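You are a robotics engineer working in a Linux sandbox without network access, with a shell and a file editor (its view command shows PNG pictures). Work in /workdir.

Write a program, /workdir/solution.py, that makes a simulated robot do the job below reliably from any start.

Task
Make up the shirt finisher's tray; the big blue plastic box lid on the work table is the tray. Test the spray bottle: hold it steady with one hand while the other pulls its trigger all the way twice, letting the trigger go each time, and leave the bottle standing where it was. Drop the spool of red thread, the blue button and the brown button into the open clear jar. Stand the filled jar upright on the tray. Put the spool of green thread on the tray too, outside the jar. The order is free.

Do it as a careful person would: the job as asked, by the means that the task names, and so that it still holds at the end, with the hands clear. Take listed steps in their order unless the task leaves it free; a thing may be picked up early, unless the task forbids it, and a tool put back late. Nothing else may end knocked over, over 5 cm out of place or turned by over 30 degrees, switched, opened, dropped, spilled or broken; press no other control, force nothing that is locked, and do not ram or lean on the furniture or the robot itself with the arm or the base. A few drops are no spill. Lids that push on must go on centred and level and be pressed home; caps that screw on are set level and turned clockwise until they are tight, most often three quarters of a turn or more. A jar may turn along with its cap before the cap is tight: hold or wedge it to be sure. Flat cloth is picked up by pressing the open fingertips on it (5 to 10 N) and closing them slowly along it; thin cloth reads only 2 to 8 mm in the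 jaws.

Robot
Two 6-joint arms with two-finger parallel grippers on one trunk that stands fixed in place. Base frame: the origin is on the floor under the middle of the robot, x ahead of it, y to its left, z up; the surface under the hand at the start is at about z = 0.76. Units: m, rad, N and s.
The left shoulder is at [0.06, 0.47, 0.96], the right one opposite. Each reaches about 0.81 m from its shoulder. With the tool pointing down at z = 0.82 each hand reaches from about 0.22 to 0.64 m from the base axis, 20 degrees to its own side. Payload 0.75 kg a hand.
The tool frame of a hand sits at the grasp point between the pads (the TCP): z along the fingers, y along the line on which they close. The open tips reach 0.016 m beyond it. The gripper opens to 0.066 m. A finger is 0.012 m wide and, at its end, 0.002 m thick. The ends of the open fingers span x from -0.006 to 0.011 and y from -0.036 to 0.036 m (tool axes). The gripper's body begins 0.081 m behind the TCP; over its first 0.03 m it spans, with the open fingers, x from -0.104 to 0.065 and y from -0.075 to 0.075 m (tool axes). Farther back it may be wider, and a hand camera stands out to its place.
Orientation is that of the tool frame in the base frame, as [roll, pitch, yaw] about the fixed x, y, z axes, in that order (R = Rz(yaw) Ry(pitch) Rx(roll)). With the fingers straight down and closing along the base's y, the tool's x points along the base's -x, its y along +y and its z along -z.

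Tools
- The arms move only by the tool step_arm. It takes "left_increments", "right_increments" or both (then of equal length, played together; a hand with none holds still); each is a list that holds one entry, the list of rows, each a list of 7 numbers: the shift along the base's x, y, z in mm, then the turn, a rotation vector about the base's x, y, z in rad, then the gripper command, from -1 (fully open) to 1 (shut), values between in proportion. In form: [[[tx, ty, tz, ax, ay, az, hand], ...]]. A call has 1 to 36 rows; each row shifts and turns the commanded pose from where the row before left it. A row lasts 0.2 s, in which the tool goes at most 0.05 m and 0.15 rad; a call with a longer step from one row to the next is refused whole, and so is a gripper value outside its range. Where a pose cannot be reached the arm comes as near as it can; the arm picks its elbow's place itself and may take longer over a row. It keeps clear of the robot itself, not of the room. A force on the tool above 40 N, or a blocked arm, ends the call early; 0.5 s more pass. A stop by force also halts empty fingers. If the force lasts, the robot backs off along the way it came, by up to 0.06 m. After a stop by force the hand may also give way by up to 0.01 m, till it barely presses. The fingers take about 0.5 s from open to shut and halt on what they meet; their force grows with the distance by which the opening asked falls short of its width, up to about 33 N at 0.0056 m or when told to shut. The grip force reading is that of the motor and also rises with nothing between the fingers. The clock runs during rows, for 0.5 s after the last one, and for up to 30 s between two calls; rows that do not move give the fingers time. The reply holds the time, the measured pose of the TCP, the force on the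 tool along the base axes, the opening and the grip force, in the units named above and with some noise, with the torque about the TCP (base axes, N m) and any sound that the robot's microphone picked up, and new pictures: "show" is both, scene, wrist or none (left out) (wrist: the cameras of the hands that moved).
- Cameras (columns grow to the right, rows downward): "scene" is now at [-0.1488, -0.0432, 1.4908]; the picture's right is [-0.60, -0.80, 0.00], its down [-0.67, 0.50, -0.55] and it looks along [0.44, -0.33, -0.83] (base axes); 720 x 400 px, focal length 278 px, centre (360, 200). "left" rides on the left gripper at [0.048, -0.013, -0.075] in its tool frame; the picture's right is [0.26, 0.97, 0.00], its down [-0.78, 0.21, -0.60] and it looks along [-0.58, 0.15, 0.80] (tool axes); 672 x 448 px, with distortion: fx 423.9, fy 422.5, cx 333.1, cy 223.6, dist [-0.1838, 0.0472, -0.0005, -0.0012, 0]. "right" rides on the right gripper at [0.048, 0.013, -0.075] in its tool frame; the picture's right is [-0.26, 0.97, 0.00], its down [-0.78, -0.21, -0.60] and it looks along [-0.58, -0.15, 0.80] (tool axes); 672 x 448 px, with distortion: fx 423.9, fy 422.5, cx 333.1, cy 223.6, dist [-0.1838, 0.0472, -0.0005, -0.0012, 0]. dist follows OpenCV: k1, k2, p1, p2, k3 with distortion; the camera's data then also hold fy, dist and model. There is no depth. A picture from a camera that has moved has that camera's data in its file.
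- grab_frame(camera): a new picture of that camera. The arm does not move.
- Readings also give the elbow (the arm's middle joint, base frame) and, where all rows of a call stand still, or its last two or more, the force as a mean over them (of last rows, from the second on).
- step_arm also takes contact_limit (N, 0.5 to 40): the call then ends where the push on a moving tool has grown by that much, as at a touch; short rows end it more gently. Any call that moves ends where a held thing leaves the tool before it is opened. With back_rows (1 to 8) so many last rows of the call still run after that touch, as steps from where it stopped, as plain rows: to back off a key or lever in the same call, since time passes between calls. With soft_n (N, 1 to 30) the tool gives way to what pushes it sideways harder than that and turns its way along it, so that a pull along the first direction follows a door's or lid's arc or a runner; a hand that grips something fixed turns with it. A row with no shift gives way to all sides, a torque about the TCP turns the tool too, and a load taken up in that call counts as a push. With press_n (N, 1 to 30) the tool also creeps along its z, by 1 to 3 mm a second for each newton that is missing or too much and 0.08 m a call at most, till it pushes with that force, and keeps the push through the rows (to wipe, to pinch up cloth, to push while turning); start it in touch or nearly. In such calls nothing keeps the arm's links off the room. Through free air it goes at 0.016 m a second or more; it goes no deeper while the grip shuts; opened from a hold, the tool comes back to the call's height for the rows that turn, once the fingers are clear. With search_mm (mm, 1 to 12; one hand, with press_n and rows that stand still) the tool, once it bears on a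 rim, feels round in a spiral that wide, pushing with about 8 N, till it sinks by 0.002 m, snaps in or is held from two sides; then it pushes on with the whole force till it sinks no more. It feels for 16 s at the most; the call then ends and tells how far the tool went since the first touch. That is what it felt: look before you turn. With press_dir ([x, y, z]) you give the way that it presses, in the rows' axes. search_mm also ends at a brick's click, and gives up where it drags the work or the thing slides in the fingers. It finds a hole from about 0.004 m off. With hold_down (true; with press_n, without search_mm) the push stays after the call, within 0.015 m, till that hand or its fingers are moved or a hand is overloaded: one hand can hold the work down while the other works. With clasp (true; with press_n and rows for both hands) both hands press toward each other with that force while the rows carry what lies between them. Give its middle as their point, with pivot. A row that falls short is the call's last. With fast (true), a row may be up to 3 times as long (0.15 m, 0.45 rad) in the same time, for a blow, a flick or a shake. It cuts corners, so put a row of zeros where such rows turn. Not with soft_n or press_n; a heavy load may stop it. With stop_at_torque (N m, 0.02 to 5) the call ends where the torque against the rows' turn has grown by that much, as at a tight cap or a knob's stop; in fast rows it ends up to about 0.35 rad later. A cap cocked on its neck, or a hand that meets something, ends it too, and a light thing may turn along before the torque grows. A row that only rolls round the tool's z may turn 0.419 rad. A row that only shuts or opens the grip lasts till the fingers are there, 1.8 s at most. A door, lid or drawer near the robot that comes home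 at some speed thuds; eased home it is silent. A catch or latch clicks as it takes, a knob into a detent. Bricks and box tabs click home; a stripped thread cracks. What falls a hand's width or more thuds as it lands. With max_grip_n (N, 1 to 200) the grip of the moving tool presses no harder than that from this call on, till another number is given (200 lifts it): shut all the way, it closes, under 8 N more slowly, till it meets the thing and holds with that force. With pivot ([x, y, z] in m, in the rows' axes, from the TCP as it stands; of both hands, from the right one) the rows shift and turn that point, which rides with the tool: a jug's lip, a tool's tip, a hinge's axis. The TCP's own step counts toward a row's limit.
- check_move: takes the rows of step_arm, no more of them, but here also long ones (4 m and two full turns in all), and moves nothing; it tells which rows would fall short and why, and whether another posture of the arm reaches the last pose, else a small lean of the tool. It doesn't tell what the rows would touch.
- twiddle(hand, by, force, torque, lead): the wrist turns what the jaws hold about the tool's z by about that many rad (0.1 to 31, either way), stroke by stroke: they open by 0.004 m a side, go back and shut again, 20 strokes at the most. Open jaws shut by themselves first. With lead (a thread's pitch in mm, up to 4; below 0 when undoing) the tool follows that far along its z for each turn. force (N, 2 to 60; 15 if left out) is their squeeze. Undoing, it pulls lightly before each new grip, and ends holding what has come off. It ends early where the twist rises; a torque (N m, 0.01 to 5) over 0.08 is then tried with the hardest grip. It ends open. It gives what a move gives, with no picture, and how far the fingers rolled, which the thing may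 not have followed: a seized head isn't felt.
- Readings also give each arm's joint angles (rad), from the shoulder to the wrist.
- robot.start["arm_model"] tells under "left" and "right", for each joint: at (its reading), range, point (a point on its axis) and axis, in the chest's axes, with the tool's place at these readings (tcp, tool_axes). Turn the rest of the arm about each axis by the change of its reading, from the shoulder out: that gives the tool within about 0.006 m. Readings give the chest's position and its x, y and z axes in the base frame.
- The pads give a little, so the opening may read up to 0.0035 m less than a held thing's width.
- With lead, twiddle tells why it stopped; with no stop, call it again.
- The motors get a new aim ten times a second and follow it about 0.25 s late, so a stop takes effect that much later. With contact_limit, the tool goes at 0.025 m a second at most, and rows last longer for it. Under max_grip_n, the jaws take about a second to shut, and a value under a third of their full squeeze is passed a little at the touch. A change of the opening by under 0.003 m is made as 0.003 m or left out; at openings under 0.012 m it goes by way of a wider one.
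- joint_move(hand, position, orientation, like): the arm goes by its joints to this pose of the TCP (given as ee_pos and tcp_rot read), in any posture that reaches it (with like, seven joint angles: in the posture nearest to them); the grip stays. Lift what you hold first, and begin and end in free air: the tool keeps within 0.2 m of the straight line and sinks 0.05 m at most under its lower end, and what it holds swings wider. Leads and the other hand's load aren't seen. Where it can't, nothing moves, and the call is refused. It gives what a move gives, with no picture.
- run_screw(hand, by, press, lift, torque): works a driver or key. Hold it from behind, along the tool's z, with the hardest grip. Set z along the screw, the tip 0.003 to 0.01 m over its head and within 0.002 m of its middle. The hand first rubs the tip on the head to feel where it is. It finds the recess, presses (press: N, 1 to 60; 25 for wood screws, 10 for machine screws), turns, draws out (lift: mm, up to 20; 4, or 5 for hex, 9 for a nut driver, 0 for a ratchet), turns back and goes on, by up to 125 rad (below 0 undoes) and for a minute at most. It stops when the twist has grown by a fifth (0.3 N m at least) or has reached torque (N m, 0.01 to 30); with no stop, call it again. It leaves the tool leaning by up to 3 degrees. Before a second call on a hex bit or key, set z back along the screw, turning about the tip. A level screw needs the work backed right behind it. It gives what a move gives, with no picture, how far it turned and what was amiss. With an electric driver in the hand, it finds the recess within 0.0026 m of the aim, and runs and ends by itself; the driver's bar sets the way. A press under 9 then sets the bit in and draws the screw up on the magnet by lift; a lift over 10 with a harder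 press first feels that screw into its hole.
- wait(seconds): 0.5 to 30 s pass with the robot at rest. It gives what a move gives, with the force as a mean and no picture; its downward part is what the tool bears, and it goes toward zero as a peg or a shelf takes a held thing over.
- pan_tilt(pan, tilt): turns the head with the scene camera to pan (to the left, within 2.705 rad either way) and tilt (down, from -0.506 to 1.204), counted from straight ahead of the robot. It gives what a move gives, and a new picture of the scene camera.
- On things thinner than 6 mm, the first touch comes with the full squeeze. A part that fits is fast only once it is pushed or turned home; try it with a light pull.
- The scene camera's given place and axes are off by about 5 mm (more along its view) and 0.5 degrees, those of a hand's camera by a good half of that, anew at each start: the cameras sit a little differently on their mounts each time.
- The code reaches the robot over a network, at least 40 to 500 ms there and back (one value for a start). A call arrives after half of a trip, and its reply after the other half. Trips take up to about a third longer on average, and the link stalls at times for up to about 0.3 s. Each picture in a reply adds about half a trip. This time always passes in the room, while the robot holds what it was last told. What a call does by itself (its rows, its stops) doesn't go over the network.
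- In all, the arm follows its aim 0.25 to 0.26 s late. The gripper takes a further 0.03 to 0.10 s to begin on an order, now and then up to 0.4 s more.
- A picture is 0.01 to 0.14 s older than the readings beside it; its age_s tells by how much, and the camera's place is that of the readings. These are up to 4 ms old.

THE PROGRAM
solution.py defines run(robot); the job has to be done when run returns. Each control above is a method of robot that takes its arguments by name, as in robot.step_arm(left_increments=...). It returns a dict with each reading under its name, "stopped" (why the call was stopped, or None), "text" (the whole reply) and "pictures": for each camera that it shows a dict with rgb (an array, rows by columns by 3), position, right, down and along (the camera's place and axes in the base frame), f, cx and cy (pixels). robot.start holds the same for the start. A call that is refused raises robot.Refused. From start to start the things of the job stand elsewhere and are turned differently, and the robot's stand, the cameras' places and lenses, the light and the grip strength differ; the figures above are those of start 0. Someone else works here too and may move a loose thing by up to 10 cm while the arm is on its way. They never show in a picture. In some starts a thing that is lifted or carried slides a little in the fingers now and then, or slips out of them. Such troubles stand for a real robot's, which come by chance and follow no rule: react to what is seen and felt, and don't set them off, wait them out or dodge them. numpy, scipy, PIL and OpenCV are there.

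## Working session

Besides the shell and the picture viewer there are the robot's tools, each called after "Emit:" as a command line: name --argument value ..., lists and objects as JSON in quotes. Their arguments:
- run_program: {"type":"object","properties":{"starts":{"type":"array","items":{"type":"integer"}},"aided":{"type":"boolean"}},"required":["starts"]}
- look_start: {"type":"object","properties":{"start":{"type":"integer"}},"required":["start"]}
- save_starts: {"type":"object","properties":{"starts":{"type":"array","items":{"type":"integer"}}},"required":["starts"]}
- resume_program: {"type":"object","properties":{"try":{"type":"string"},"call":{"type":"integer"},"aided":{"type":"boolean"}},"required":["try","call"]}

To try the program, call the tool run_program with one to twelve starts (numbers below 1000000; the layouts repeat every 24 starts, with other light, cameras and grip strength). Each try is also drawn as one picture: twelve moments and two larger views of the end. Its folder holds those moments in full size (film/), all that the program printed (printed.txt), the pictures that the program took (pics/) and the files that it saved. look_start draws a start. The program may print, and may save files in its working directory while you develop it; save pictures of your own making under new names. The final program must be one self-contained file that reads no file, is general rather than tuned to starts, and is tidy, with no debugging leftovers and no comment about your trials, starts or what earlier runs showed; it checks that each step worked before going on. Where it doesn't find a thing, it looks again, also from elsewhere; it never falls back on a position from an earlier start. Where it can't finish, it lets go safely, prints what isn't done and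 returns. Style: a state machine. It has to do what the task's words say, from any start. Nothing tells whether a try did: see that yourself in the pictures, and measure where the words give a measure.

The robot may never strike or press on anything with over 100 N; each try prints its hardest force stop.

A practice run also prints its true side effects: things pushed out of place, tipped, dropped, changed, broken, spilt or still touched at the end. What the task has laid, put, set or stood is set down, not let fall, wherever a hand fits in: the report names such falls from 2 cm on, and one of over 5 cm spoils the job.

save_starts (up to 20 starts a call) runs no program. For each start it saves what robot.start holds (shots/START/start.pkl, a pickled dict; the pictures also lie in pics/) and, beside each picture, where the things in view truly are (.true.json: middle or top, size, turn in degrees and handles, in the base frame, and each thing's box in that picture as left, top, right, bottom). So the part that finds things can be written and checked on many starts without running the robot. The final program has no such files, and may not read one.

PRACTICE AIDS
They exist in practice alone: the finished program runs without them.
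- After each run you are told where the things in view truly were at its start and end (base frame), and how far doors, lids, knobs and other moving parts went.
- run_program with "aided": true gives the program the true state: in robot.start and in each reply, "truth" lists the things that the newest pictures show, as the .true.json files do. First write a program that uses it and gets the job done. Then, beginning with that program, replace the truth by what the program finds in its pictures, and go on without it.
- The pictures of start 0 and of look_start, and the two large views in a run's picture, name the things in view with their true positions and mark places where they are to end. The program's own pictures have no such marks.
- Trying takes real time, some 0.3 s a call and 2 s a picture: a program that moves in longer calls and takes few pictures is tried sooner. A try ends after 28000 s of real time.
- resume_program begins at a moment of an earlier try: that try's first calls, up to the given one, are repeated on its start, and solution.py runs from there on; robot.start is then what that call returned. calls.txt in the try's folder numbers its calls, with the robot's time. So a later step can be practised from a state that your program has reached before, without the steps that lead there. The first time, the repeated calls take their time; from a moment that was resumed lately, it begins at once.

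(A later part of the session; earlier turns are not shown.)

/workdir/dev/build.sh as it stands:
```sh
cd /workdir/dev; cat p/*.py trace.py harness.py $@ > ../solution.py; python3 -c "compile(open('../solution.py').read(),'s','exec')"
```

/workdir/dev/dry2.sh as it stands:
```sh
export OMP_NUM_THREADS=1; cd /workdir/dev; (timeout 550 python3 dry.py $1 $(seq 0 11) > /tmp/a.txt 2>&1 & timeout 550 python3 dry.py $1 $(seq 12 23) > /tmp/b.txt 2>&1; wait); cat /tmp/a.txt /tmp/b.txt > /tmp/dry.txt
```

```bash
cd /workdir; sed -n 1,340p dev/p/6_job.py
```

```text
# ---------------------------------------------------------------- the job

FILLING = ("blue button", "brown button", "red spool")
GUARD = 22.0                            # an unexpected touch of this force ends a move near things
RETREAT = 0.07
CARRY_HEIGHT = 0.045
OVERHEAD = TABLE + JAR_HEIGHT + 0.055   # from this height the hand comes straight down to a small thing
YAWS = np.arange(-12, 12) * np.pi / 12
# The trigger is squeezed toward the collar behind it: the height at which the collar is met, its radius,
# the openings that go with a pulled trigger, the distances at which the hand stops to look on its way in,
# and the rolls of the hand that are tried.
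PINCH_HEIGHT, COLLAR_RADIUS, PULLED_GAPS = 0.2015, 0.018, (0.042, 0.054)
PINCH_STOPS, PINCH_ROLLS = (0.09, 0.04), (0.2, 0.15, 0.26)

# How high a thing is gripped, how far the fingertips go past that, the opening on the way in, the force,
# the openings of a good grip, the distances at which the hand stops to look on its way in, how much higher
# it comes in, and how much it matters that the fingers point straight down.
Grip = collections.namedtuple("Grip", "height depth opening force widths stops hover lean_cost")
GRIPS = {"button": Grip(0.0, 0.0, 0.040, 12, (0.016, 0.025), (0.07, 0.028), 0.006, 1.2),
         "spool": Grip(0.030, 0.011, 0.052, 15, (0.019, 0.031), (0.07, 0.028), 0.0, 0.7),
         "jar": Grip(0.119, 0.010, FULL_GAP, 28, (0.039, 0.051), (0.07, 0.028), 0.0, 0.7),
         "bottle": Grip(0.197, 0.010, 0.060, 30, (0.029, 0.040), (0.11, 0.06), 0.0, 0.7)}
SHOULDER_GRIP = Grip(0.158, 0.011, FULL_GAP, 26, (0.052, 0.064), (0.12, 0.05), 0.016, 0.0)


def pinch_pose(bottle, axes, gap, roll=0.0):
    """The pose in which a hand that is open by gap has one pad at the back of the collar and the other before
    the trigger. The hand is rolled from the level axes so that the pad at the trigger is the lower one."""
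    front = np.sign(axes[..., 1] @ heading(bottle.yaw))[..., None]
    back = bottle.place + PINCH_HEIGHT * UP - COLLAR_RADIUS * front * axes[..., 1]
    axes = axes @ spin(2, roll * front[..., 0] * np.sign(axes[..., 2, 0]))
    return back + gap / 2 * front * axes[..., 1] - axes @ (TIP - [0, 0, 0.008]), axes


class Hold:
    """A way for an arm to hold a thing, with the fingers leaning by tilt toward yaw. point is the spot
    of the tool that meets the thing's axis, height above its foot."""

    def __init__(self, thing, grip, arm, tilt):
        self.thing, self.grip, self.arm, self.tilt = thing, grip, arm, tilt
        self.height, depth = (thing.height / 2, 0.009) if thing.lying else self.grip[:2]
        self.point = TIP - [0, 0, depth]
        if thing.toppled:                   # held by its neck, with the fingers leaning toward its bottom
            self.point = self.point + np.copysign(grip.height - thing.length / 2, tilt) * pointing(0, tilt)[0]
        if thing.kind == "button":
            share = 0.6 * np.clip(tilt / 0.5, -1, 1)
            self.point = TIP + [share * TIP_HALF_WIDTH, 0, 0]
            self.height = TIP_HALF_WIDTH * abs(np.sin(tilt)) * (1 - abs(share))
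        self.yaw = self.standoff = self.lifted = None

    def tcp(self, foot, axes):
        return foot + self.height * UP - axes @ self.point

    def righted(self):
        """The same hold, once the hand has turned a lying thing upright."""
        if not self.thing.lying:
            return self
        hold = Hold(Thing(self.thing.name, self.thing.place), self.grip, self.arm, self.tilt - np.copysign(np.pi / 2, self.tilt))
        hold.yaw = self.yaw
        return hold

    def firm(self):
        return self.grip.widths[0] < self.arm.gap < self.grip.widths[1]

    def in_hand(self):
        """The thing where the hand has it, if that is level."""
        position, axes = self.arm.pose
        turn = rotation_vector(axes @ pointing(self.yaw, self.tilt).T)[2]
        return self.thing.moved(position + axes @ self.point - self.height * UP - self.thing.place, turn)


class Job(Planner):
    """The state machine. Each state does one step and returns the state that follows."""

    def __init__(self, robot):
        super().__init__(robot)
        self.in_jar, self.set_on_tray, self.pulls, self.weak_pulls = set(), set(), 0, 0
        self.bottle_home = None             # how the bottle stood before a hand first took it
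        self.upset = False                  # whether the jar has lain on its side since its filling was checked
        self.step, self.hold, self.spots, self.returning = None, None, None, False
        self.setbacks = collections.Counter()

    def run(self):
        state = self.explore
        while state:
            try:
                state = state()
            except Failure as failure:
                print(f"{self.step or 'looking'}: {failure}")
                self.setbacks[self.step] += 1
                state = self.recover if sum(self.setbacks.values()) < 40 else self.give_up

    # ------------------------------------------------------------ knowing where the things are

    def confirm(self, name, view, span=0.007):
        """Updates a thing's place from a picture. Tells whether it is there; None if the picture leaves that open."""
        thing, others = self.things[name], self.others(name)
        share = in_sight(thing, view, others)
        if share < 0.3:
            return None
        sight = thing.place + thing.height / 2 * UP - view.position
        steep = -unit(sight)[2] > 0.55
        found = refine(thing, [view], span, others, LEVEL if steep else np.array([UP, unit(np.cross(UP, sight))]))
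        found.place[2] = thing.place[2]
        trace("confirm", self, name, view, share, found)
        near = np.linalg.norm(sight) < 0.25
        if convincing(found) or found.edge > (0.55 if near and name == "jar" else 0.8 if near else 1.15):
            if share > 0.45:
                self.things[name] = found
            return True
        return False if share > (0.75 if name == "jar" else 0.45) and found.edge < 0.55 else None

    def watch(self, view, names):
        """Fails if the picture shows that one of these things has left its place."""
        for name in names:
            if self.confirm(name, view, 0.009) is False:
                raise Failure(f"the {name} is no longer where it was")

    def seek(self, name, views, around=None, toppled=False):
        """Searches the pictures for a thing: all over the free part of the table, or only around a place."""
        low, high = WORK_LOW, WORK_HIGH
        if name != "tray" and "tray" in self.things:
            high = np.minimum(high, [np.inf, self.things["tray"].place[1] + LAUNDRY_FROM_TRAY])
        if around is not None:
            low, high = np.maximum(low, around[:2] - 0.16), np.minimum(high, around[:2] + 0.16)
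        found = search(name, views, low, high, self.things, toppled)
        if found:
            self.things[name] = found
        trace("seek", self, name, found)
        return found is not None

    def seen_in_jar(self, name, views):
        """Looks into the jar for a thing, from two sides if need be; the pictures are added to views."""
        jar, tray = self.things["jar"], {"tray": self.things["tray"]}
        for _ in range(2):
            views.append(self.look([jar], views, (0.21, 0.27), (0.12, 0.22)))
            found = search(name, views[-1:], jar.place[:2] - 0.03, jar.place[:2] + 0.03, tray)
            trace("seek", self, name, found)
            if found and np.linalg.norm((found.place - jar.place)[:2]) < jar.reach:
                return True
        return False

    def review(self, names):
        """Looks until each of these things has been seen: where it was, in the jar or elsewhere on the table."""
        wanted, views = [name for name in names if name in self.things], []
        while wanted and len(views) < 5:
            views.append(self.look([self.things[name] for name in wanted], views))
            for name in list(wanted):
                if self.confirm(name, views[-1]) or len(views) > 1 and self.seek(name, views, self.things[name].place):
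                    wanted.remove(name)
        wanted += [name for name in names if name not in self.things]
        for name in list(wanted) if {"jar", "tray"}.isdisjoint(wanted) else []:
            if name in FILLING and self.seen_in_jar(name, views):
                self.in_jar.add(name)
                self.things.pop(name, None)
                wanted.remove(name)
        if wanted:
            views += self.survey(self.arms[0], [(x, y) for x in (0.3, 0.52) for y in (-0.48, -0.25, -0.02)], views)
            for name in wanted:
                last = self.things.pop(name, None)
                if not self.seek(name, views) and name == "jar":
                    self.upset |= self.seek(name, views, last and last.place, toppled=True)

    def outside_jar(self, name):
        """Tells whether a thing that should be in the jar has been found outside of it, and takes note of that."""
        thing, jar = self.things.pop(name, None), self.things["jar"]
        if thing and np.linalg.norm((thing.place - jar.place)[:2]) > jar.reach + 0.008:
            self.things[name] = thing
            self.in_jar.remove(name)
        return name not in self.in_jar

    def on_tray(self, name):
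        return (name in self.set_on_tray and name in self.things and "tray" in self.things and not self.things[name].toppled
                and tray_overhang(self.things["tray"], self.things[name].place) < -0.008 - self.things[name].reach)

    def bottle_astray(self):
        home, bottle = self.bottle_home, self.things.get("bottle")
        return bool(home and (not bottle or np.linalg.norm(bottle.place - home.place) > 0.016
                              or np.cos(bottle.yaw - home.yaw) < np.cos(0.28)))

    def open_steps(self):
        steps = [name for name in FILLING if name not in self.in_jar]
        steps += [name for name in ("jar", "green spool") if not self.on_tray(name)]
        return steps + ["spray test"] * (self.pulls < 2) + ["bottle"] * self.bottle_astray()

    # ------------------------------------------------------------ choosing grasps

    def over_jar(self, hold):
        """Poses that hold a thing in the jar's mouth: joint angles at the hover, TCPs, axes and merits."""
        if hold.thing.kind == "button":
            tilts, height = (-0.6, -0.3, 0, 0.3, 0.6), 0.008
        elif hold.thing.lying:
            tilts, height = [hold.righted().tilt], 0.015
        else:
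            tilts, height = [hold.tilt], hold.height - 0.01
        yaw, tilt, bend = combinations(YAWS, tilts, [1, -1])
        axes = pointing(yaw, tilt)
        tcp = self.things["jar"].place + (JAR_HEIGHT + height) * UP - axes @ hold.point
        q, merit = self.rate(hold.arm, tcp, axes, [0.04 * UP, 0 * UP], bend, hold.grip.opening, ("jar", hold.thing.name))
        return q[0], tcp, axes, merit - 0.3 * np.abs(tilt) - 2 * np.maximum(np.abs(tilt) - 0.9, 0)

    def over_spots(self, hold, bend, spots, yaws=YAWS):
        """Poses that stand a thing on one of the spots: joint angles above it, TCPs, axes and merits."""
        which, yaw = combinations(np.arange(len(spots)), yaws)
        axes = pointing(yaw, hold.tilt)
        tcp = hold.tcp(spots[which], axes)
        offsets = [0.03 * UP, 0 * UP, -0.5 * RETREAT * axes[..., 2], -RETREAT * axes[..., 2]]
        q, merit = self.rate(hold.arm, tcp, axes, offsets, bend, hold.grip.opening, ("table", "tray", hold.thing.name))
        return q[0], tcp, axes, merit + self.appeal(hold, spots)[which]

    def appeal(self, hold, spots):
        """Near spots are better, and on the tray those toward its middle; the jar leaves the arm's own side free."""
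        merit = -2 * np.linalg.norm(spots - hold.thing.place, axis=1)
        if spots[0, 2] > TABLE:
            merit -= 20 * np.maximum(np.linalg.norm(spots - self.things["tray"].place, axis=1) - 0.12, 0)
        return merit + 5 * MIRROR[hold.arm.side] * spots[:, 1] * (hold.thing.kind == "jar")

    def free_spots(self, spots, thing):
        blocks = sum((other.blocks() for other in self.others(thing.name)), [])
        return spots[distances(spots + 0.003 * UP, blocks) > thing.reach + 0.045]

    def tray_spots(self, thing):
        """Free places on the tray's floor, between its ribs."""
        tray = self.things["tray"]
        x, y = TRAY_HALF - thing.reach - [0.04, 0.018]
        lanes = [lane for lane in (-0.14, -0.087, -0.029, 0.029, 0.087, 0.14) if abs(lane) < y]
        local = np.column_stack(combinations(np.linspace(-x, x, 4), lanes, TRAY_FLOOR))
        return self.free_spots(tray.place + local @ spin(2, tray.yaw).T, thing)

    def grasps(self, thing, grip, tilts, yaws):
        """For each arm, bend of its wrist and tilt: a Hold, the bend, and for all yaws the merits and the
        joint angles at the standoff and at the thing."""
        for arm, bend, tilt in itertools.product(self.arms, (1, -1), tilts):
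            hold, axes = Hold(thing, grip, arm, tilt), pointing(yaws, tilt)
            offsets = [grip.hover * UP - share * grip.stops[0] * axes[..., 2] for share in (1, 0.6, 0.3, 0)]
            offsets += [0 * UP] + [0.035 * UP] * (grip is not SHOULDER_GRIP)
            touching = ("table", "tray", thing.name) if thing.place[2] > TABLE else ("table", thing.name)
            tcp = hold.tcp(thing.place, axes)
            q, merit = self.rate(arm, tcp, axes, offsets, bend, grip.opening, touching)
            merit[self.screened(thing, tcp + offsets[2] + axes @ arm.mount[0], 0.002)] = -np.inf
            if np.isfinite(merit).any():
                yield hold, bend, merit - 0.15 * self.effort(arm, q[0]), q[0], q[4]

    def best_hold(self, thing, spots):
        """The grasp that serves best for taking the thing to one of the spots, or into the jar; or None."""
        if spots is not None and not len(spots):
            return None
        yaws = thing.yaw + np.array([0, np.pi]) if thing.lying or thing.kind == "bottle" else YAWS
        best, best_merit = None, -np.inf
        for hold, bend, merit, standoffs, _ in self.grasps(thing, GRIPS[thing.kind], np.radians(np.arange(-56, 57, 8)), yaws):
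            merit -= 0.25 * (hold.arm.side == "left") + hold.grip.lean_cost * max(-hold.tilt, 1.8 * hold.tilt)
            if spots is None:
                merit += self.over_jar(hold)[-1].max()
            elif thing.kind == "bottle":
                merit += self.over_spots(hold, bend, spots, yaws)[-1].reshape(len(spots), -1).max(0)
            elif thing.toppled:
                merit += self.over_spots(hold.righted(), bend, spots)[-1].max()
                merit[int(hold.tilt < 0)] = -np.inf
            else:
                merit += self.over_spots(hold, bend, spots)[-1].max()
            merit += 0.15 * self.setbacks[self.step] * self.random.normal(size=len(merit))     # to vary what has failed
            k = merit.argmax()
            if merit[k] > best_merit:
                best, best_merit = hold, merit[k]
                hold.yaw, hold.standoff = yaws[k], standoffs[k]
        trace("hold", self, best, best_merit)
        return best

    def pinch(self, arm, partner):
        """The best way for the arm to come at the trigger from one side: its merit and the joint angles at its standoff."""
        bottle = self.things["bottle"]
        side, skew, tilt, bend = combinations([-1, 1], np.radians([10, 20, 30]), np.radians([70, 80, 90, -70, -80, -90]), [1, -1])
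        axes = pointing(bottle.yaw + side * (np.pi / 2 + skew) + np.pi * (tilt < 0), tilt)
        offsets = [-distance * axes[..., 2] for distance in (*PINCH_STOPS, 0)]
        q, merit = self.rate(arm, *pinch_pose(bottle, axes, FULL_GAP), offsets, bend, FULL_GAP, ("bottle", "trigger"), partner)
        merit = merit - 1.5 * np.abs(skew - np.radians(18)) - np.abs(np.abs(tilt) - np.pi / 2)
        return merit.max(), q[0, merit.argmax()]

    def spray_hold(self):
        """The best grasp of the bottle's shoulder that leaves the trigger to the other hand, or None."""
        bottle = self.things["bottle"]
        best, best_merit = None, -np.inf
        for hold, _, merit, standoffs, postures in self.grasps(bottle, SHOULDER_GRIP, np.radians([65, 75, 85]), YAWS):
            merit += 0.15 * self.setbacks[self.step] * self.random.normal(size=len(merit)) + hold.tilt - np.pi / 2
            for k in np.flatnonzero(np.isfinite(merit)):
                total = merit[k] + self.pinch(hold.arm.partner, (postures[k], FULL_GAP))[0]
                if total > best_merit:
                    best, best_merit = hold, total
                    hold.yaw, hold.standoff = YAWS[k], standoffs[k]
        trace("hold", self, best, best_merit)
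        return best

    def plan(self, step):
        """The grasp for a step, or None, and the spots on which the thing may then be set down."""
        if step == "spray test":
            return self.spray_hold(), None
        if step not in self.things or step in FILLING and self.things["jar"].toppled:
            return None, None
        thing = self.things[step]
        spots = None if step in FILLING else self.bottle_home.place[None] if step == "bottle" else self.tray_spots(thing)
        return self.best_hold(thing, spots), spots

    def plan_room(self, step):
        """The same for moving the bottle to the nearest places on the table at which the step can be done."""
        bottle, blocks, serving = self.things["bottle"], self.obstacles(), []
        shifts = np.column_stack(combinations(np.arange(-0.12, 0.09, 0.04), np.arange(-0.2, 0.21, 0.04), 0.0))
        spots = self.free_spots(bottle.place + shifts[np.argsort(np.linalg.norm(shifts, axis=1))], bottle)
        spots = spots[(distances(spots + 0.01 * UP, blocks["tray"] + blocks["laundry"]) > 0.048) & (spots[:, 0] > 0.27)]
        for spot in spots:
            self.things["bottle"] = Thing("bottle", spot, bottle.yaw)
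            if len(serving) < 4 and self.plan(step)[0]:
                serving.append(spot)
        self.things["bottle"] = bottle
        return self.best_hold(bottle, np.array(serving)), np.array(serving)

    # ------------------------------------------------------------ handling things

    def guarded(self, arm, position, axes):
        """A slow straight move that ends at a touch on the way down. The joints' friction would feign one
        as they set off and on a level way; since it may do so elsewhere too, a repeated step bears more."""
        start, limit = forward(arm.side, arm.target)[0], min(GUARD + 6 * self.setbacks[self.step], 34)
        if axes[2, 2] > -0.5:
            arm.slide(position, axes, 0.005)
        elif arm.slide(start + 0.004 * unit(position - start)) or arm.slide(position, axes, 0.005, contact_limit=limit):
            raise Failure(f"the {arm.side} hand touched something on its way")

    def come_down(self, hold):
        """Takes the hand to its standoff; to a low one, if there is room, along its fingers and after a look round."""
        arm = hold.arm
        position, axes = forward(arm.side, hold.standoff)
        if hold.thing.height < JAR_HEIGHT:
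            overhead = position + (OVERHEAD - position[2]) * axes[:, 2] / axes[2, 2]
            way = inverse(arm.side, between(overhead, position, 8), axes, np.sign(hold.standoff[4]))
            if reachable(way).all() and self.clearance(arm, way).min() > 0.012:
                self.travel(arm, way[0])
                self.watch(arm.photograph(), ["jar", "bottle"])
                self.guarded(arm, position, axes)
                return
        self.travel(arm, hold.standoff)
```

```bash
cd /workdir; sed -n 341,700p dev/p/6_job.py; cat dev/trace.py dev/harness.py
```

```text
    def grasp(self, hold):
        """Goes to the thing, stopping to look at it on the way, and shuts the fingers on it."""
        arm, name, stops = hold.arm, hold.thing.name, hold.grip.stops
        axes = pointing(hold.yaw, hold.tilt)
        hover = hold.grip.hover * UP
        self.park(arm.partner)
        arm.open(hold.grip.opening)
        self.come_down(hold)
        sighted = False
        for distance, nearer in zip(stops, stops[1:] + (0.0,)):
            view = arm.photograph()
            seen = self.confirm(name, view, 0.005 if sighted else 0.009)
            sighted = sighted or seen
            if seen is False:
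                raise Failure("it is no longer where it was")
            if not sighted and (name in ("jar", "bottle") or not nearer):
                raise Failure("the hand's camera does not show it")
            self.watch(view, {"jar", "bottle"} - {name})
            hold.thing = self.things[name]
            tcp = hold.tcp(hold.thing.place, axes) + hover
            if np.linalg.norm(np.cross(tcp - arm.pose[0], axes[:, 2])) > 0.005:
                arm.slide(tcp - distance * axes[:, 2], axes)
            self.guarded(arm, tcp - nearer * axes[:, 2], axes)
            arm.settle(0.002)
        if name == "bottle":
            self.bottle_home = self.bottle_home or hold.thing
        if hold.thing.kind == "button":
            arm.touch_down()
        elif hover.any():
            arm.slide(tcp - hover, axes, 0.004)
            arm.settle()
            arm.slacken()
        trace("at", self, arm, tcp - hover)
        arm.shut(hold.grip.force)
        trace("shut", self, arm, tcp - hover)
        if not hold.firm():
            raise Failure(f"the fingers did not get hold of it (opening {arm.gap:.3f} m)")

    def check_hold(self, hold, view=None):
        """Makes sure by feel, and by a picture if one is given, that the thing still sits in the fingers as it should."""
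        if not hold.firm():
            raise Failure("it has slipped out of the fingers")
        _, axes = hold.arm.pose
        if view and hold.thing.kind != "button" and abs(axes[2, 2] + np.cos(hold.tilt)) < 0.05:
            due, views = hold.in_hand(), [view.unmasked()]
            near = refine(due, views, 0.004)
            far = refine(near, views, 0.026, plane=np.array([UP, unit(np.cross(UP, axes[:, 1]))]))
            trace("in hand", self, due, near)
            trace("in hand", self, due, far)
            if far.edge > max(near.edge + 0.25, 0.75) and np.linalg.norm(far.place - due.place) > 0.009:
                raise Failure("it has slid in the fingers")

    def let_go(self, arm):
        """Opens the fingers gently and draws them back; from the bottle's shoulder they rise first."""
        hold = self.hold
        arm.open(min(arm.gap + 0.022, FULL_GAP), 3)
        if hold and hold.arm is arm and hold.grip is SHOULDER_GRIP:
            position, axes = arm.pose
            arm.slide(np.r_[position[:2], hold.tcp(hold.thing.place, axes)[2] + hold.grip.hover], step=0.004)
            arm.settle()
        position, axes = forward(arm.side, arm.target)
        for length in (RETREAT, 0.6 * RETREAT, 0.3 * RETREAT):
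            goal = position - length * axes[:, 2] + 0.004 * UP
            if reachable(arm.solve(between(position, goal, 8), axes)).all():
                arm.slide(goal)
                break

    def squeeze(self, arm, sprayer, axes):
        """Shuts the fingers on trigger and collar and opens them again, keeping the one at the collar in its place.
        Returns the smallest opening and a picture taken there."""
        roll = PINCH_ROLLS[self.weak_pulls % len(PINCH_ROLLS)]

        def step(opening, gap, rows=1):
            arm.opening = opening
            with contextlib.suppress(Failure):      # a trigger that gives way is taken for a lost hold
                arm.follow([arm.solve(*pinch_pose(sprayer, axes, gap, roll))] * rows, max_grip_n=200)
            trace("pinch", self, arm, pinch_pose(sprayer, axes, arm.gap, roll))

        with contextlib.suppress(Failure):
            arm.slide(*pinch_pose(sprayer, axes, FULL_GAP, roll), 0.003)
            arm.settle(0.0025)
        for opening in np.arange(FULL_GAP, PULLED_GAPS[0] - 0.002, -0.005):
            step(opening, max(opening, arm.gap - 0.004, PULLED_GAPS[1]))
        step(0.03, PULLED_GAPS[1], 4)
        least, view = arm.gap, arm.photograph(mask_partner=False)
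        for opening in np.linspace(least, FULL_GAP, 4)[1:]:
            step(opening, opening)
        return least, view

    # ------------------------------------------------------------ the states

    def explore(self):
        """Photographs the table with both hands, calibrates the arms and finds the things."""
        right, left = self.arms
        self.things = {}
        views = self.survey(right, [(0.55, -0.35), (0.55, -0.08), (0.4, -0.2)])
        x, y = next(iter(colour_peaks("tray", views, WORK_LOW, WORK_HIGH, 1)), (0.6, -0.2, 0))[:2]
        views += self.survey(right, [(x, y)] + [(0.33, y + side) for side in (-0.17, -0.1, -0.04, 0.02, 0.08, 0.14)], views)
        views += self.survey(left, [(0.5, y + 0.1)] + [(0.35, y + side) for side in (-0.03, 0.03, 0.08, 0.12, 0.16, 0.2)])
        matches = match_features(views)
        if calibrate(self.arms, views, matches) < 120:
            raise Failure("the pictures do not agree")
        while sum(self.seek(name, views) for name in NAMES if name not in self.things):
            calibrate(self.arms, views, matches, landmarks(list(self.things.values()), views))
            self.things = {name: refine(thing, views, 0.008, self.others(name)) for name, thing in self.things.items()}
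        trace("explored", self)
        return self.choose

    def choose(self):
        """Looks over the table and picks the next step that can be done."""
        self.step = self.hold = None
        self.review([name for name in NAMES if name not in self.in_jar])
        if "unknown" in self.obstacles():
            raise Failure("not found: " + ", ".join(name for name in NAMES if name not in {*self.things, *self.in_jar}))
        if self.upset and not self.things["jar"].toppled:
            return self.check_filling
        steps = [step for step in self.open_steps() if self.setbacks[step] < 7]
        work = [step for step in steps if step != "bottle"]
        for self.step in work:
            self.hold, self.spots = self.plan(self.step)
            if self.hold:
                return self.steady_bottle if self.step == "spray test" else self.pick_up
        for self.step in steps:
            self.setbacks[self.step] += 1
            self.hold, self.spots = (self.plan_room if self.step in work else self.plan)(self.step)
            if self.hold:
                return self.pick_up
        self.step = None
        if steps:
            raise Failure("no way found to do: " + ", ".join(steps))
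        return self.finish

    def pick_up(self):
        hold, arm = self.hold, self.hold.arm
        self.grasp(hold)
        position, axes = arm.pose
        arm.carried, self.returning = hold.thing, False
        arm.load = (np.vstack([corners[::4] for corners, _ in hold.thing.parts()]) - position) @ axes
        self.set_on_tray.discard(hold.thing.name)
        lifted = position + (0.015 if hold.thing.kind == "bottle" else CARRY_HEIGHT) * UP
        hold.lifted = arm.solve(lifted, axes)
        arm.slide(lifted, step=0.006)
        self.check_hold(hold, None if hold.thing.kind == "button" else arm.photograph())
        return self.drop_in_jar if self.spots is None else self.set_down

    def drop_in_jar(self):
        hold, arm, name = self.hold, self.hold.arm, self.hold.thing.name
        q, tcp, axes, merit = self.over_jar(hold)
        best = (merit - 0.3 * self.effort(arm, q)).argmax()
        if not np.isfinite(merit[best]):
            raise Failure("the jar's mouth is out of reach")
        offset = tcp[best] - self.things["jar"].place
        self.travel(arm, q[best])
        view = arm.photograph()
        self.check_hold(hold, view)
        seen = self.confirm("jar", view, 0.005)
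        if seen is None:
            asides = tcp[best] + 0.045 * UP + 0.04 * heading(YAWS)
            postures, cameras = arm.solve(asides, axes[best]), view.position + asides - arm.pose[0]
            shown = sample(view.free, project(outline(self.things["jar"], view)[0], cameras[:, None], view.axes)).mean(1)
            shown *= reachable(postures) & (self.clearance(arm, np.nan_to_num(postures)) > 0.01)
            if shown.any():
                arm.slide(asides[shown.argmax()], axes[best])
                seen = self.confirm("jar", arm.photograph(), 0.005)
                arm.slide(tcp[best] + 0.04 * UP, axes[best])
        if not seen:
            raise Failure("the jar is no longer where it was")
        tcp = self.things["jar"].place + offset
        arm.slide(tcp + 0.02 * UP, axes[best], 0.005)
        arm.settle()
        self.guarded(arm, tcp, axes[best])
        arm.settle(0.002)
        self.check_hold(hold)
        trace("at", self, arm, tcp)
        del self.things[name]
        arm.open(arm.gap + 0.014, 3)
        arm.slide(tcp + 0.04 * UP)
        arm.open()
        return self.check_jar

    def check_jar(self):
        """Looks into the jar for what was dropped and, failing that, makes sure that it has not ended beside it."""
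        name, jar, views = self.hold.thing.name, self.things["jar"], []
        self.in_jar.add(name)
        if not self.seen_in_jar(name, views):
            for _ in range(3):
                views.append(self.look([jar], views))
            if self.seek(name, views, jar.place) and self.outside_jar(name):
                raise Failure("it has missed the jar")
        return self.choose

    def check_filling(self):
        """Looks for what may have fallen out of the jar."""
        names = sorted(self.in_jar)
        self.review(names)
        self.upset = False
        spilled = [name for name in names if self.outside_jar(name)]
        if spilled:
            print("Fallen out of the jar: " + ", ".join(spilled))
        return self.choose

    def set_down(self):
        hold, arm, name = self.hold, self.hold.arm, self.hold.thing.name
        yaws = np.array([hold.yaw]) if name == "bottle" or self.returning else YAWS
        if name == "bottle":
            yaws += self.bottle_home.yaw - hold.thing.yaw
        if hold.thing.toppled and not self.returning:
            hold = hold.righted()
        q, tcp, axes, merit = self.over_spots(hold, np.sign(arm.q[4]), self.spots, yaws)
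        merit = np.zeros(1) if self.returning else merit - 0.2 * self.effort(arm, q)
        some = np.argsort(-merit)[:min(40, np.isfinite(merit).sum())]
        best = some[self.carry(arm, tcp[some], axes[some], -merit[some], hold.height - self.hold.height)]
        self.hold = hold
        self.check_hold(hold)
        if not self.returning and name != "bottle":
            self.watch(arm.photograph(), ["tray"])
        arm.touch_down()
        trace("at", self, arm, tcp[best])
        self.check_hold(hold)
        self.things[name] = hold.in_hand()
        self.things[name].place[2] = self.spots[0, 2]
        self.let_go(arm)
        if self.spots[0, 2] > TABLE:
            self.set_on_tray.add(name)
        return self.choose

    def put_back(self):
        """Takes a thing back to where it was picked up."""
        self.returning = True
        if self.spots is None:
            self.travel(self.hold.arm, self.hold.lifted)
        self.spots = self.hold.thing.place[None]
        return self.set_down

    def steady_bottle(self):
        """One hand takes hold of the bottle and the other comes up beside the trigger."""
        holder, arm = self.hold.arm, self.hold.arm.partner
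        self.grasp(self.hold)
        merit, standoff = self.pinch(arm, (holder.q, holder.gap))
        if not np.isfinite(merit):
            raise Failure("the trigger is out of reach")
        arm.open()
        self.travel(arm, standoff)
        return self.pull_trigger

    def pull_trigger(self):
        """The free hand goes round trigger and collar, squeezes them, opens and draws back."""
        arm, bottle = self.hold.arm.partner, self.things["bottle"]
        standoff, axes = forward(arm.side, arm.target)
        sprayer, across = Sprayer(bottle.place, bottle.yaw), np.array([UP, axes[:, 1]])
        for distance in PINCH_STOPS[1:] + (0.0,):
            sprayer = refine(sprayer, [arm.photograph(mask_partner=False)], 0.008, plane=across)
            trace("in hand", self, bottle, sprayer)
            if not convincing(sprayer):
                raise Failure("the trigger is not where it should be")
            tcp = pinch_pose(sprayer, axes, FULL_GAP - 0.003)[0]
            if np.linalg.norm(np.cross(tcp - arm.pose[0], axes[:, 2])) > 0.002:
                arm.slide(tcp + axes[:, 2] * ((arm.pose[0] - tcp) @ axes[:, 2]), axes)
                arm.settle()
            self.guarded(arm, tcp - distance * axes[:, 2], axes)
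            arm.settle()
            trace("at", self, arm, tcp - distance * axes[:, 2])
        self.check_hold(self.hold)
        gap, view = self.squeeze(arm, sprayer, axes)
        steadied = self.hold.arm.gap > GRIPS["bottle"].widths[0]
        arm.slide(tcp, axes, 0.003)
        arm.settle()
        trace("pinch", self, arm, (tcp, axes))
        arm.slide(standoff, axes)
        trace("pinch", self, arm, (standoff, axes))
        if not steadied:
            raise Failure("the bottle has slipped out of the other hand")
        if not PULLED_GAPS[0] < gap < PULLED_GAPS[1]:
            raise Failure(f"the fingers did not bear on the trigger as they should (opening {gap:.3f} m)")
        pulled = fit_sprayer(refine(sprayer.moved(pull=TRIGGER_TRAVEL), [view], 0.008, plane=across), view)
        trace("pulled", self, pulled)
        self.things["bottle"] = bottle.moved(turn=pulled.yaw - bottle.yaw)
        if pulled.pull < 0.97 * TRIGGER_TRAVEL:
            self.weak_pulls += 1
            raise Failure(f"the trigger went only {np.degrees(pulled.pull):.0f} degrees")
        self.pulls += 1
        return self.pull_trigger if self.pulls < 2 else self.leave_bottle

    def leave_bottle(self):
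        self.park(self.hold.arm.partner)
        self.let_go(self.hold.arm)
        return self.choose

    def recover(self):
        """Puts back what a hand still holds, and draws the hands back from what they are near."""
        hold = self.hold
        if hold and hold.arm.carried:
            if hold.firm() and not self.returning:
                return self.put_back
            if hold.firm():
                hold.arm.touch_down()
            self.things[hold.thing.name] = hold.in_hand()
            self.things[hold.thing.name].place[2] = TABLE
            self.let_go(hold.arm)
        for arm in (hold.arm.partner, hold.arm) if hold else self.arms:
            if self.clearance(arm, arm.q) < 0.5 * MARGIN:
                self.let_go(arm)
            arm.open()
        if self.setbacks[None] > 3:
            return self.finish
        return self.choose if self.things else self.explore

    def finish(self):
        for arm in sorted(self.arms, key=lambda arm: arm.pose[0][2], reverse=True):
            self.park(arm)
        return self.report

    def give_up(self):
        for arm in self.arms:
            with contextlib.suppress(Failure):
                if arm.carried:
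                    arm.touch_down()
                self.let_go(arm)
        return self.report

    def report(self):
        print("Not done: " + ", ".join(self.open_steps()) if self.open_steps() else "The job is done.")


def run(robot):
    Job(robot).run()
def trace(what, job, *a):
    r = job.arms[0].robot; n = len(getattr(r, 'log', [])) - 1; mm = lambda v: (np.asarray(v) * 1000).round(1)
    out = None
    if what == "confirm":
        name, view, share, f = a; out = 'confirm %s %s sh%.2f e%.2f c%.2f %s' % (name, view.arm.side[0], share, f.edge, f.colour, mm(f.place - job.things[name].place)[:2])
    elif what == 'seek':
        name, f = a; out = 'seek %s ' % name + ('%s %.0f %s e%.2f c%.2f s%.1f' % (mm(f.place), np.degrees(f.yaw), 'lying' * f.lying, f.edge, f.colour, f.shown) if f else 'None')
    elif what == 'hold':
        h, m = a; out = 'hold %s %.2f' % (h and '%s %s %.0f %.0f %s' % (h.thing.name, h.arm.side, np.degrees(h.yaw), np.degrees(h.tilt), h.standoff.round(2)), m)
    elif what in ('at', 'shut'):
        arm, tcp = a; out = '%s err %s F %s gap %s' % (what, mm(arm.pose[0] - tcp), arm.force, arm.gap)
    elif what == 'in hand':
        d, f = a; out = 'inhand %s %s e%.2f c%.2f s%.2f' % (f.name, mm(f.place - d.place), f.edge, f.colour, f.shown)
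    elif what == 'pinch':
        arm, (tcp, ax) = a; h = arm.partner; T = {t['name']: t for t in r.log[-1][2].get('truth', [])} if hasattr(r, 'log') else {}
        b = T.get('spray bottle', {})
        out = 'pinch open %s gap %s err %s rot %s F %s G %s | ang %s b %s %s %s' % (mm(arm.opening), mm(arm.gap), mm((arm.pose[0] - tcp) @ arm.pose[1]), np.degrees(rotation_vector(ax.T @ arm.pose[1])).round(), (arm.force @ arm.pose[1]).round(), r.log[-1][2][arm.side + '_grasp_force'] if T else '', T.get('spray trigger', {}).get('now'), b.get('centre'), b.get('yaw'), b.get('tilt'))
    elif what == 'pulled':
        out = 'pulled %.1f yaw %.0f nod %.1f' % tuple(np.degrees([a[0].pull, a[0].yaw, a[0].nod]))
    elif what == 'explored':
        out = 'explored ' + ' | '.join('%s %s' % (np.degrees(arm.errors[:6]).round(1), mm(arm.errors[6:9])) for arm in job.arms)
    note(n, out)
    if hasattr(r, 'extra') and what in ('confirm', 'explored', 'hold', 'seek'): r.extra.append((what, n, {k: (t.place, t.yaw, t.lying) for k, t in job.things.items()}, [arm.errors for arm in job.arms]))
def note(n, out):
    print(n, out)

# ---- development harness
import builtins, pickle, time, traceback
np.set_printoptions(precision=4, suppress=True, linewidth=170)
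NOTES = []
def note(n, out): NOTES.append(f'{n} {out}')
def print(*a):
    s = ' '.join(map(str, a)); NOTES.append('>> ' + s); builtins.print(s[-600:] if 'Traceback' in s else s[:110])
class Logged:
    def __init__(s, robot):
        s._r = robot; s.start = robot.start; s.Refused = robot.Refused; s.log = [('start', {}, robot.start)]; s.extra = []
    def __getattr__(s, name):
        f = getattr(s._r, name)
        def g(**kw):
            r = f(**kw); s.log.append((name, kw, r))
            if r.get('stopped'): note(len(s.log) - 1, 'STOPPED ' + r['stopped'][:170])
            return r
        return g
    def save(s):
        open('notes.txt', 'w').write('\n'.join(NOTES) + '\n')
        for n, k, r in s.log:
            for p in r.get('pictures', {}).values():
                if isinstance(p.get('rgb'), np.ndarray): p['png'] = cv2.imencode('.webp', p['rgb'][..., ::-1], [cv2.IMWRITE_WEBP_QUALITY, 101])[1]; p['rgb'] = None
        pickle.dump((s.log, s.extra), open('log.pkl', 'wb'))
_follow = Arm.follow
def _logged_follow(self, path, **o):
    r = _follow(self, path, **o)
    if len(path) and hasattr(self.robot, 'extra'):
        self.robot.extra.append(('follow', len(self.robot.log) - 1, self.side, self.target.copy(), self.q.copy(), self.drift.copy(), self.bias.copy(), self.sent, self.errors.copy(), o))
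    return r
Arm.follow = _logged_follow
_run = run
def run(robot):
    robot = Logged(robot); t = time.process_time()
    try: _run(robot)
    except Exception: print(traceback.format_exc())
    finally:
        print('cpu', round(time.process_time() - t)); robot.save()
```

```bash
cd /workdir; sh dev/build.sh; time sh dev/dry2.sh -; grep -c "job is done" /tmp/dry.txt; grep -v "job is done" /tmp/dry.txt | head -40; cat dev/dry.py
```

```text
24
# whole job, kinematically, with perfect perception
from lib import *
import lib, copy, traceback
class Fake:
    class Refused(Exception): pass
    def __init__(s,n):
        s.start=pickle.load(open(f'/workdir/shots/{n}/start.pkl','rb')); s.r={k:copy.deepcopy(v) for k,v in s.start.items() if k!='pictures'}; s.q={}; s.P={}; s.t=0; s.top={}
        for side in SHOULDER:
            s.q[side]=PARKED[side].copy(); s.P[side]=forward(side,s.q[side])
        s.start=dict(s.rep(),pictures=s.start['pictures'])
    def rep(s):
        for side in SHOULDER:
            q=s.q[side]; m=MIRROR[side]; s.r[side+'_joint angles']=[m*q[0],q[1],0,q[2],m*q[3],q[4],m*q[5]]
        for a in getattr(s,'arms',[]):
            if a.carried: n=a.carried.name; s.top[n]=max(s.top.get(n,0),(s.P[a.side][0]+a.load@s.P[a.side][1].T)[:,2].min()-TABLE)
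        return dict(s.r,stopped=None,pictures={})
    def ik(s,side,b):
        k=lib.JOINT_LOW,lib.JOINT_HIGH,lib.STRAIGHT_WRIST; lib.JOINT_LOW,lib.JOINT_HIGH,lib.STRAIGHT_WRIST=k[0]-1,k[1]+1,0
        s.q[side]=inverse(side,*s.P[side],b); lib.JOINT_LOW,lib.JOINT_HIGH,lib.STRAIGHT_WRIST=k
    def step_arm(s,**kw):
        s.t+=1
        for side in SHOULDER:
            for row in kw.get(side+'_increments',[[]])[0]:
                if not(np.linalg.norm(row[:3])<50 and np.linalg.norm(row[3:6])<.15): print('LONG ROW',np.round(row,2)); raise s.Refused('long')
                p,R=s.P[side]; s.P[side]=(p+np.array(row[:3])/1000,Rotation.from_rotvec(row[3:6]).as_matrix()@R); s.t+=.2; s.r[side+'_finger_gap']=.033*(1-row[6])
                if row[6]==1 and s.job.hold and s.job.hold.arm.side==side: s.r[side+'_finger_gap']=np.mean(s.job.hold.grip.widths)
            s.ik(side,np.sign(s.q[side][4]))
        return s.rep()
    def joint_move(s,hand,position,orientation,like):
        s.t+=2; s.P[hand]=(np.array(position),Rotation.from_euler('xyz',orientation).as_matrix()); s.ik(hand,np.sign(like[5])); return s.rep()
Arm.lag=lambda s,q:np.zeros(6)
class V:
    def __init__(s,arm): s.position=arm.pose[0]
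    def unmasked(s): return s
    def renew(s): pass
Arm.photograph=lambda s,**k:V(s)
lib.fit_sprayer=lambda g,v:Sprayer(g.place,g.yaw,pull=.36)
def good(t,*a,**k):
    t=t.moved(); t.edge=2; t.colour=1; return t
lib.refine=good
lib.search=lambda name,views,low,high,known:Thing(name,np.r_[(low+high)/2,TABLE])
Job.confirm=lambda s,n,v,span=0:True
def td(arm):
    J=arm.robot.job; p,R=arm.pose
    if arm.carried: p=p-(J.hold.in_hand().place[2]-J.spots[0,2])*UP
    else: p=p-.006*UP
    arm.slide(p); arm.exact=False
Arm.touch_down=td
Job.squeeze=lambda s,*a:(.048,None)
def things(s,rng=None):
    T=true_things(s); D={k:T[k] for k in ('tray','bottle','jar')}
    sp=sorted(T['thread spool'],key=lambda p:p[1])
    for n,p in zip(('red spool','green spool'),sp): D[n]=Thing(n,p)
    for n,p in zip(('blue button','brown button'),T.get('button',[])): D[n]=Thing(n,p)
    for n,dy in (('blue button',-.1),('brown button',-.15)):
        if n not in D: D[n]=Thing(n,D['jar'].place+[0,dy,0])
    note=''
    while rng is not None:
        n=rng.choice(NAMES[1:]); t=D[n].moved(rng.uniform(.05,.1)*heading(rng.uniform(0,7)),rng.normal()*.15); r={'bottle':.035,'jar':.035}.get(n,.014)
        B=sum((o.blocks() for k,o in D.items() if k!=n),[])
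        if distances(t.place+.002*UP,B)>r+.012 and t.place[0]>.21+r and D['tray'].place[1]-.27+r<t.place[1]<D['bottle'].place[1]+.19-r:
            D[n]=t; note=f'moved {n} {t.place[:2].round(3)}'; break
    return D,note
def mk(s):
    F=Fake(s); J=Job(F); F.job=J; F.arms=J.arms
    class R0: start=pickle.load(open(f'/workdir/shots/{s}/start.pkl','rb'))
    for a in J.arms: a.stated_mount=Arm(R0,a.side).stated_mount
    return F,J
def go(s,seed=None,verbose=False):
    F,J=mk(s); D,note=things(s,None if seed is None else np.random.default_rng([s,seed])); out=[]
    def tr(what,job,*a):
        if what=='hold':
            h=a[0]; out.append(f'{h.thing.name[:3]}:{h.arm.side[0]}{"-" if h.standoff[4]<0 else ""}{round(np.degrees(h.yaw))}/{round(np.degrees(h.tilt))}' if h else 'NONE')
    def pt():
        a=J.hold.arm.partner; z=forward(a.side,a.target)[1]; out.append(f'[pinch {a.side[0]} {np.degrees(np.arctan2(z[1,2],z[0,2])):.0f} el{np.degrees(np.arcsin(z[2,2])):.0f} cam{z[2,0]:+.0f} {a.q.round(1)}]'); return Job.pull_trigger(J)
    J.pull_trigger=pt
    def wt(v,names):  # OVERCOUNT
        if names==['jar','bottle']: out.append('^')
    J.watch=wt
    lib.trace=tr; lib.print=lambda *a:out.append('<'+' '.join(map(str,a))[:70]+'>')
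    def ex(): J.things=dict(D); return J.choose
    J.explore=ex; t0=time.process_time()
    try: J.run()
    except Exception: print(traceback.format_exc()[-160:]); sys.exit()
    del lib.print
    o=[x for i,x in enumerate(out) if i==0 or x!=out[i-1]]
    print(s,seed,note,' '.join(o)[:420],'top',[round(F.top.get(k,0)*1000) for k in ('jar','green spool')],(J.things['jar'].place-J.things['tray'].place)[:2].round(2),(J.things['green spool'].place-J.things['tray'].place)[:2].round(2),f't{F.t:.0f} cpu{time.process_time()-t0:.0f}',flush=True)
    return J
if os.environ.get('SPRAY'): exec(open('/workdir/dev/only_spray.py').read())
if __name__=='__main__':
    seed=None if sys.argv[1]=='-' else int(sys.argv[1])
    for s in (map(int,sys.argv[2:]) if sys.argv[2:] else range(24)): go(s,seed)
real	0m24.774s
user	0m48.480s
sys	0m0.198s
```

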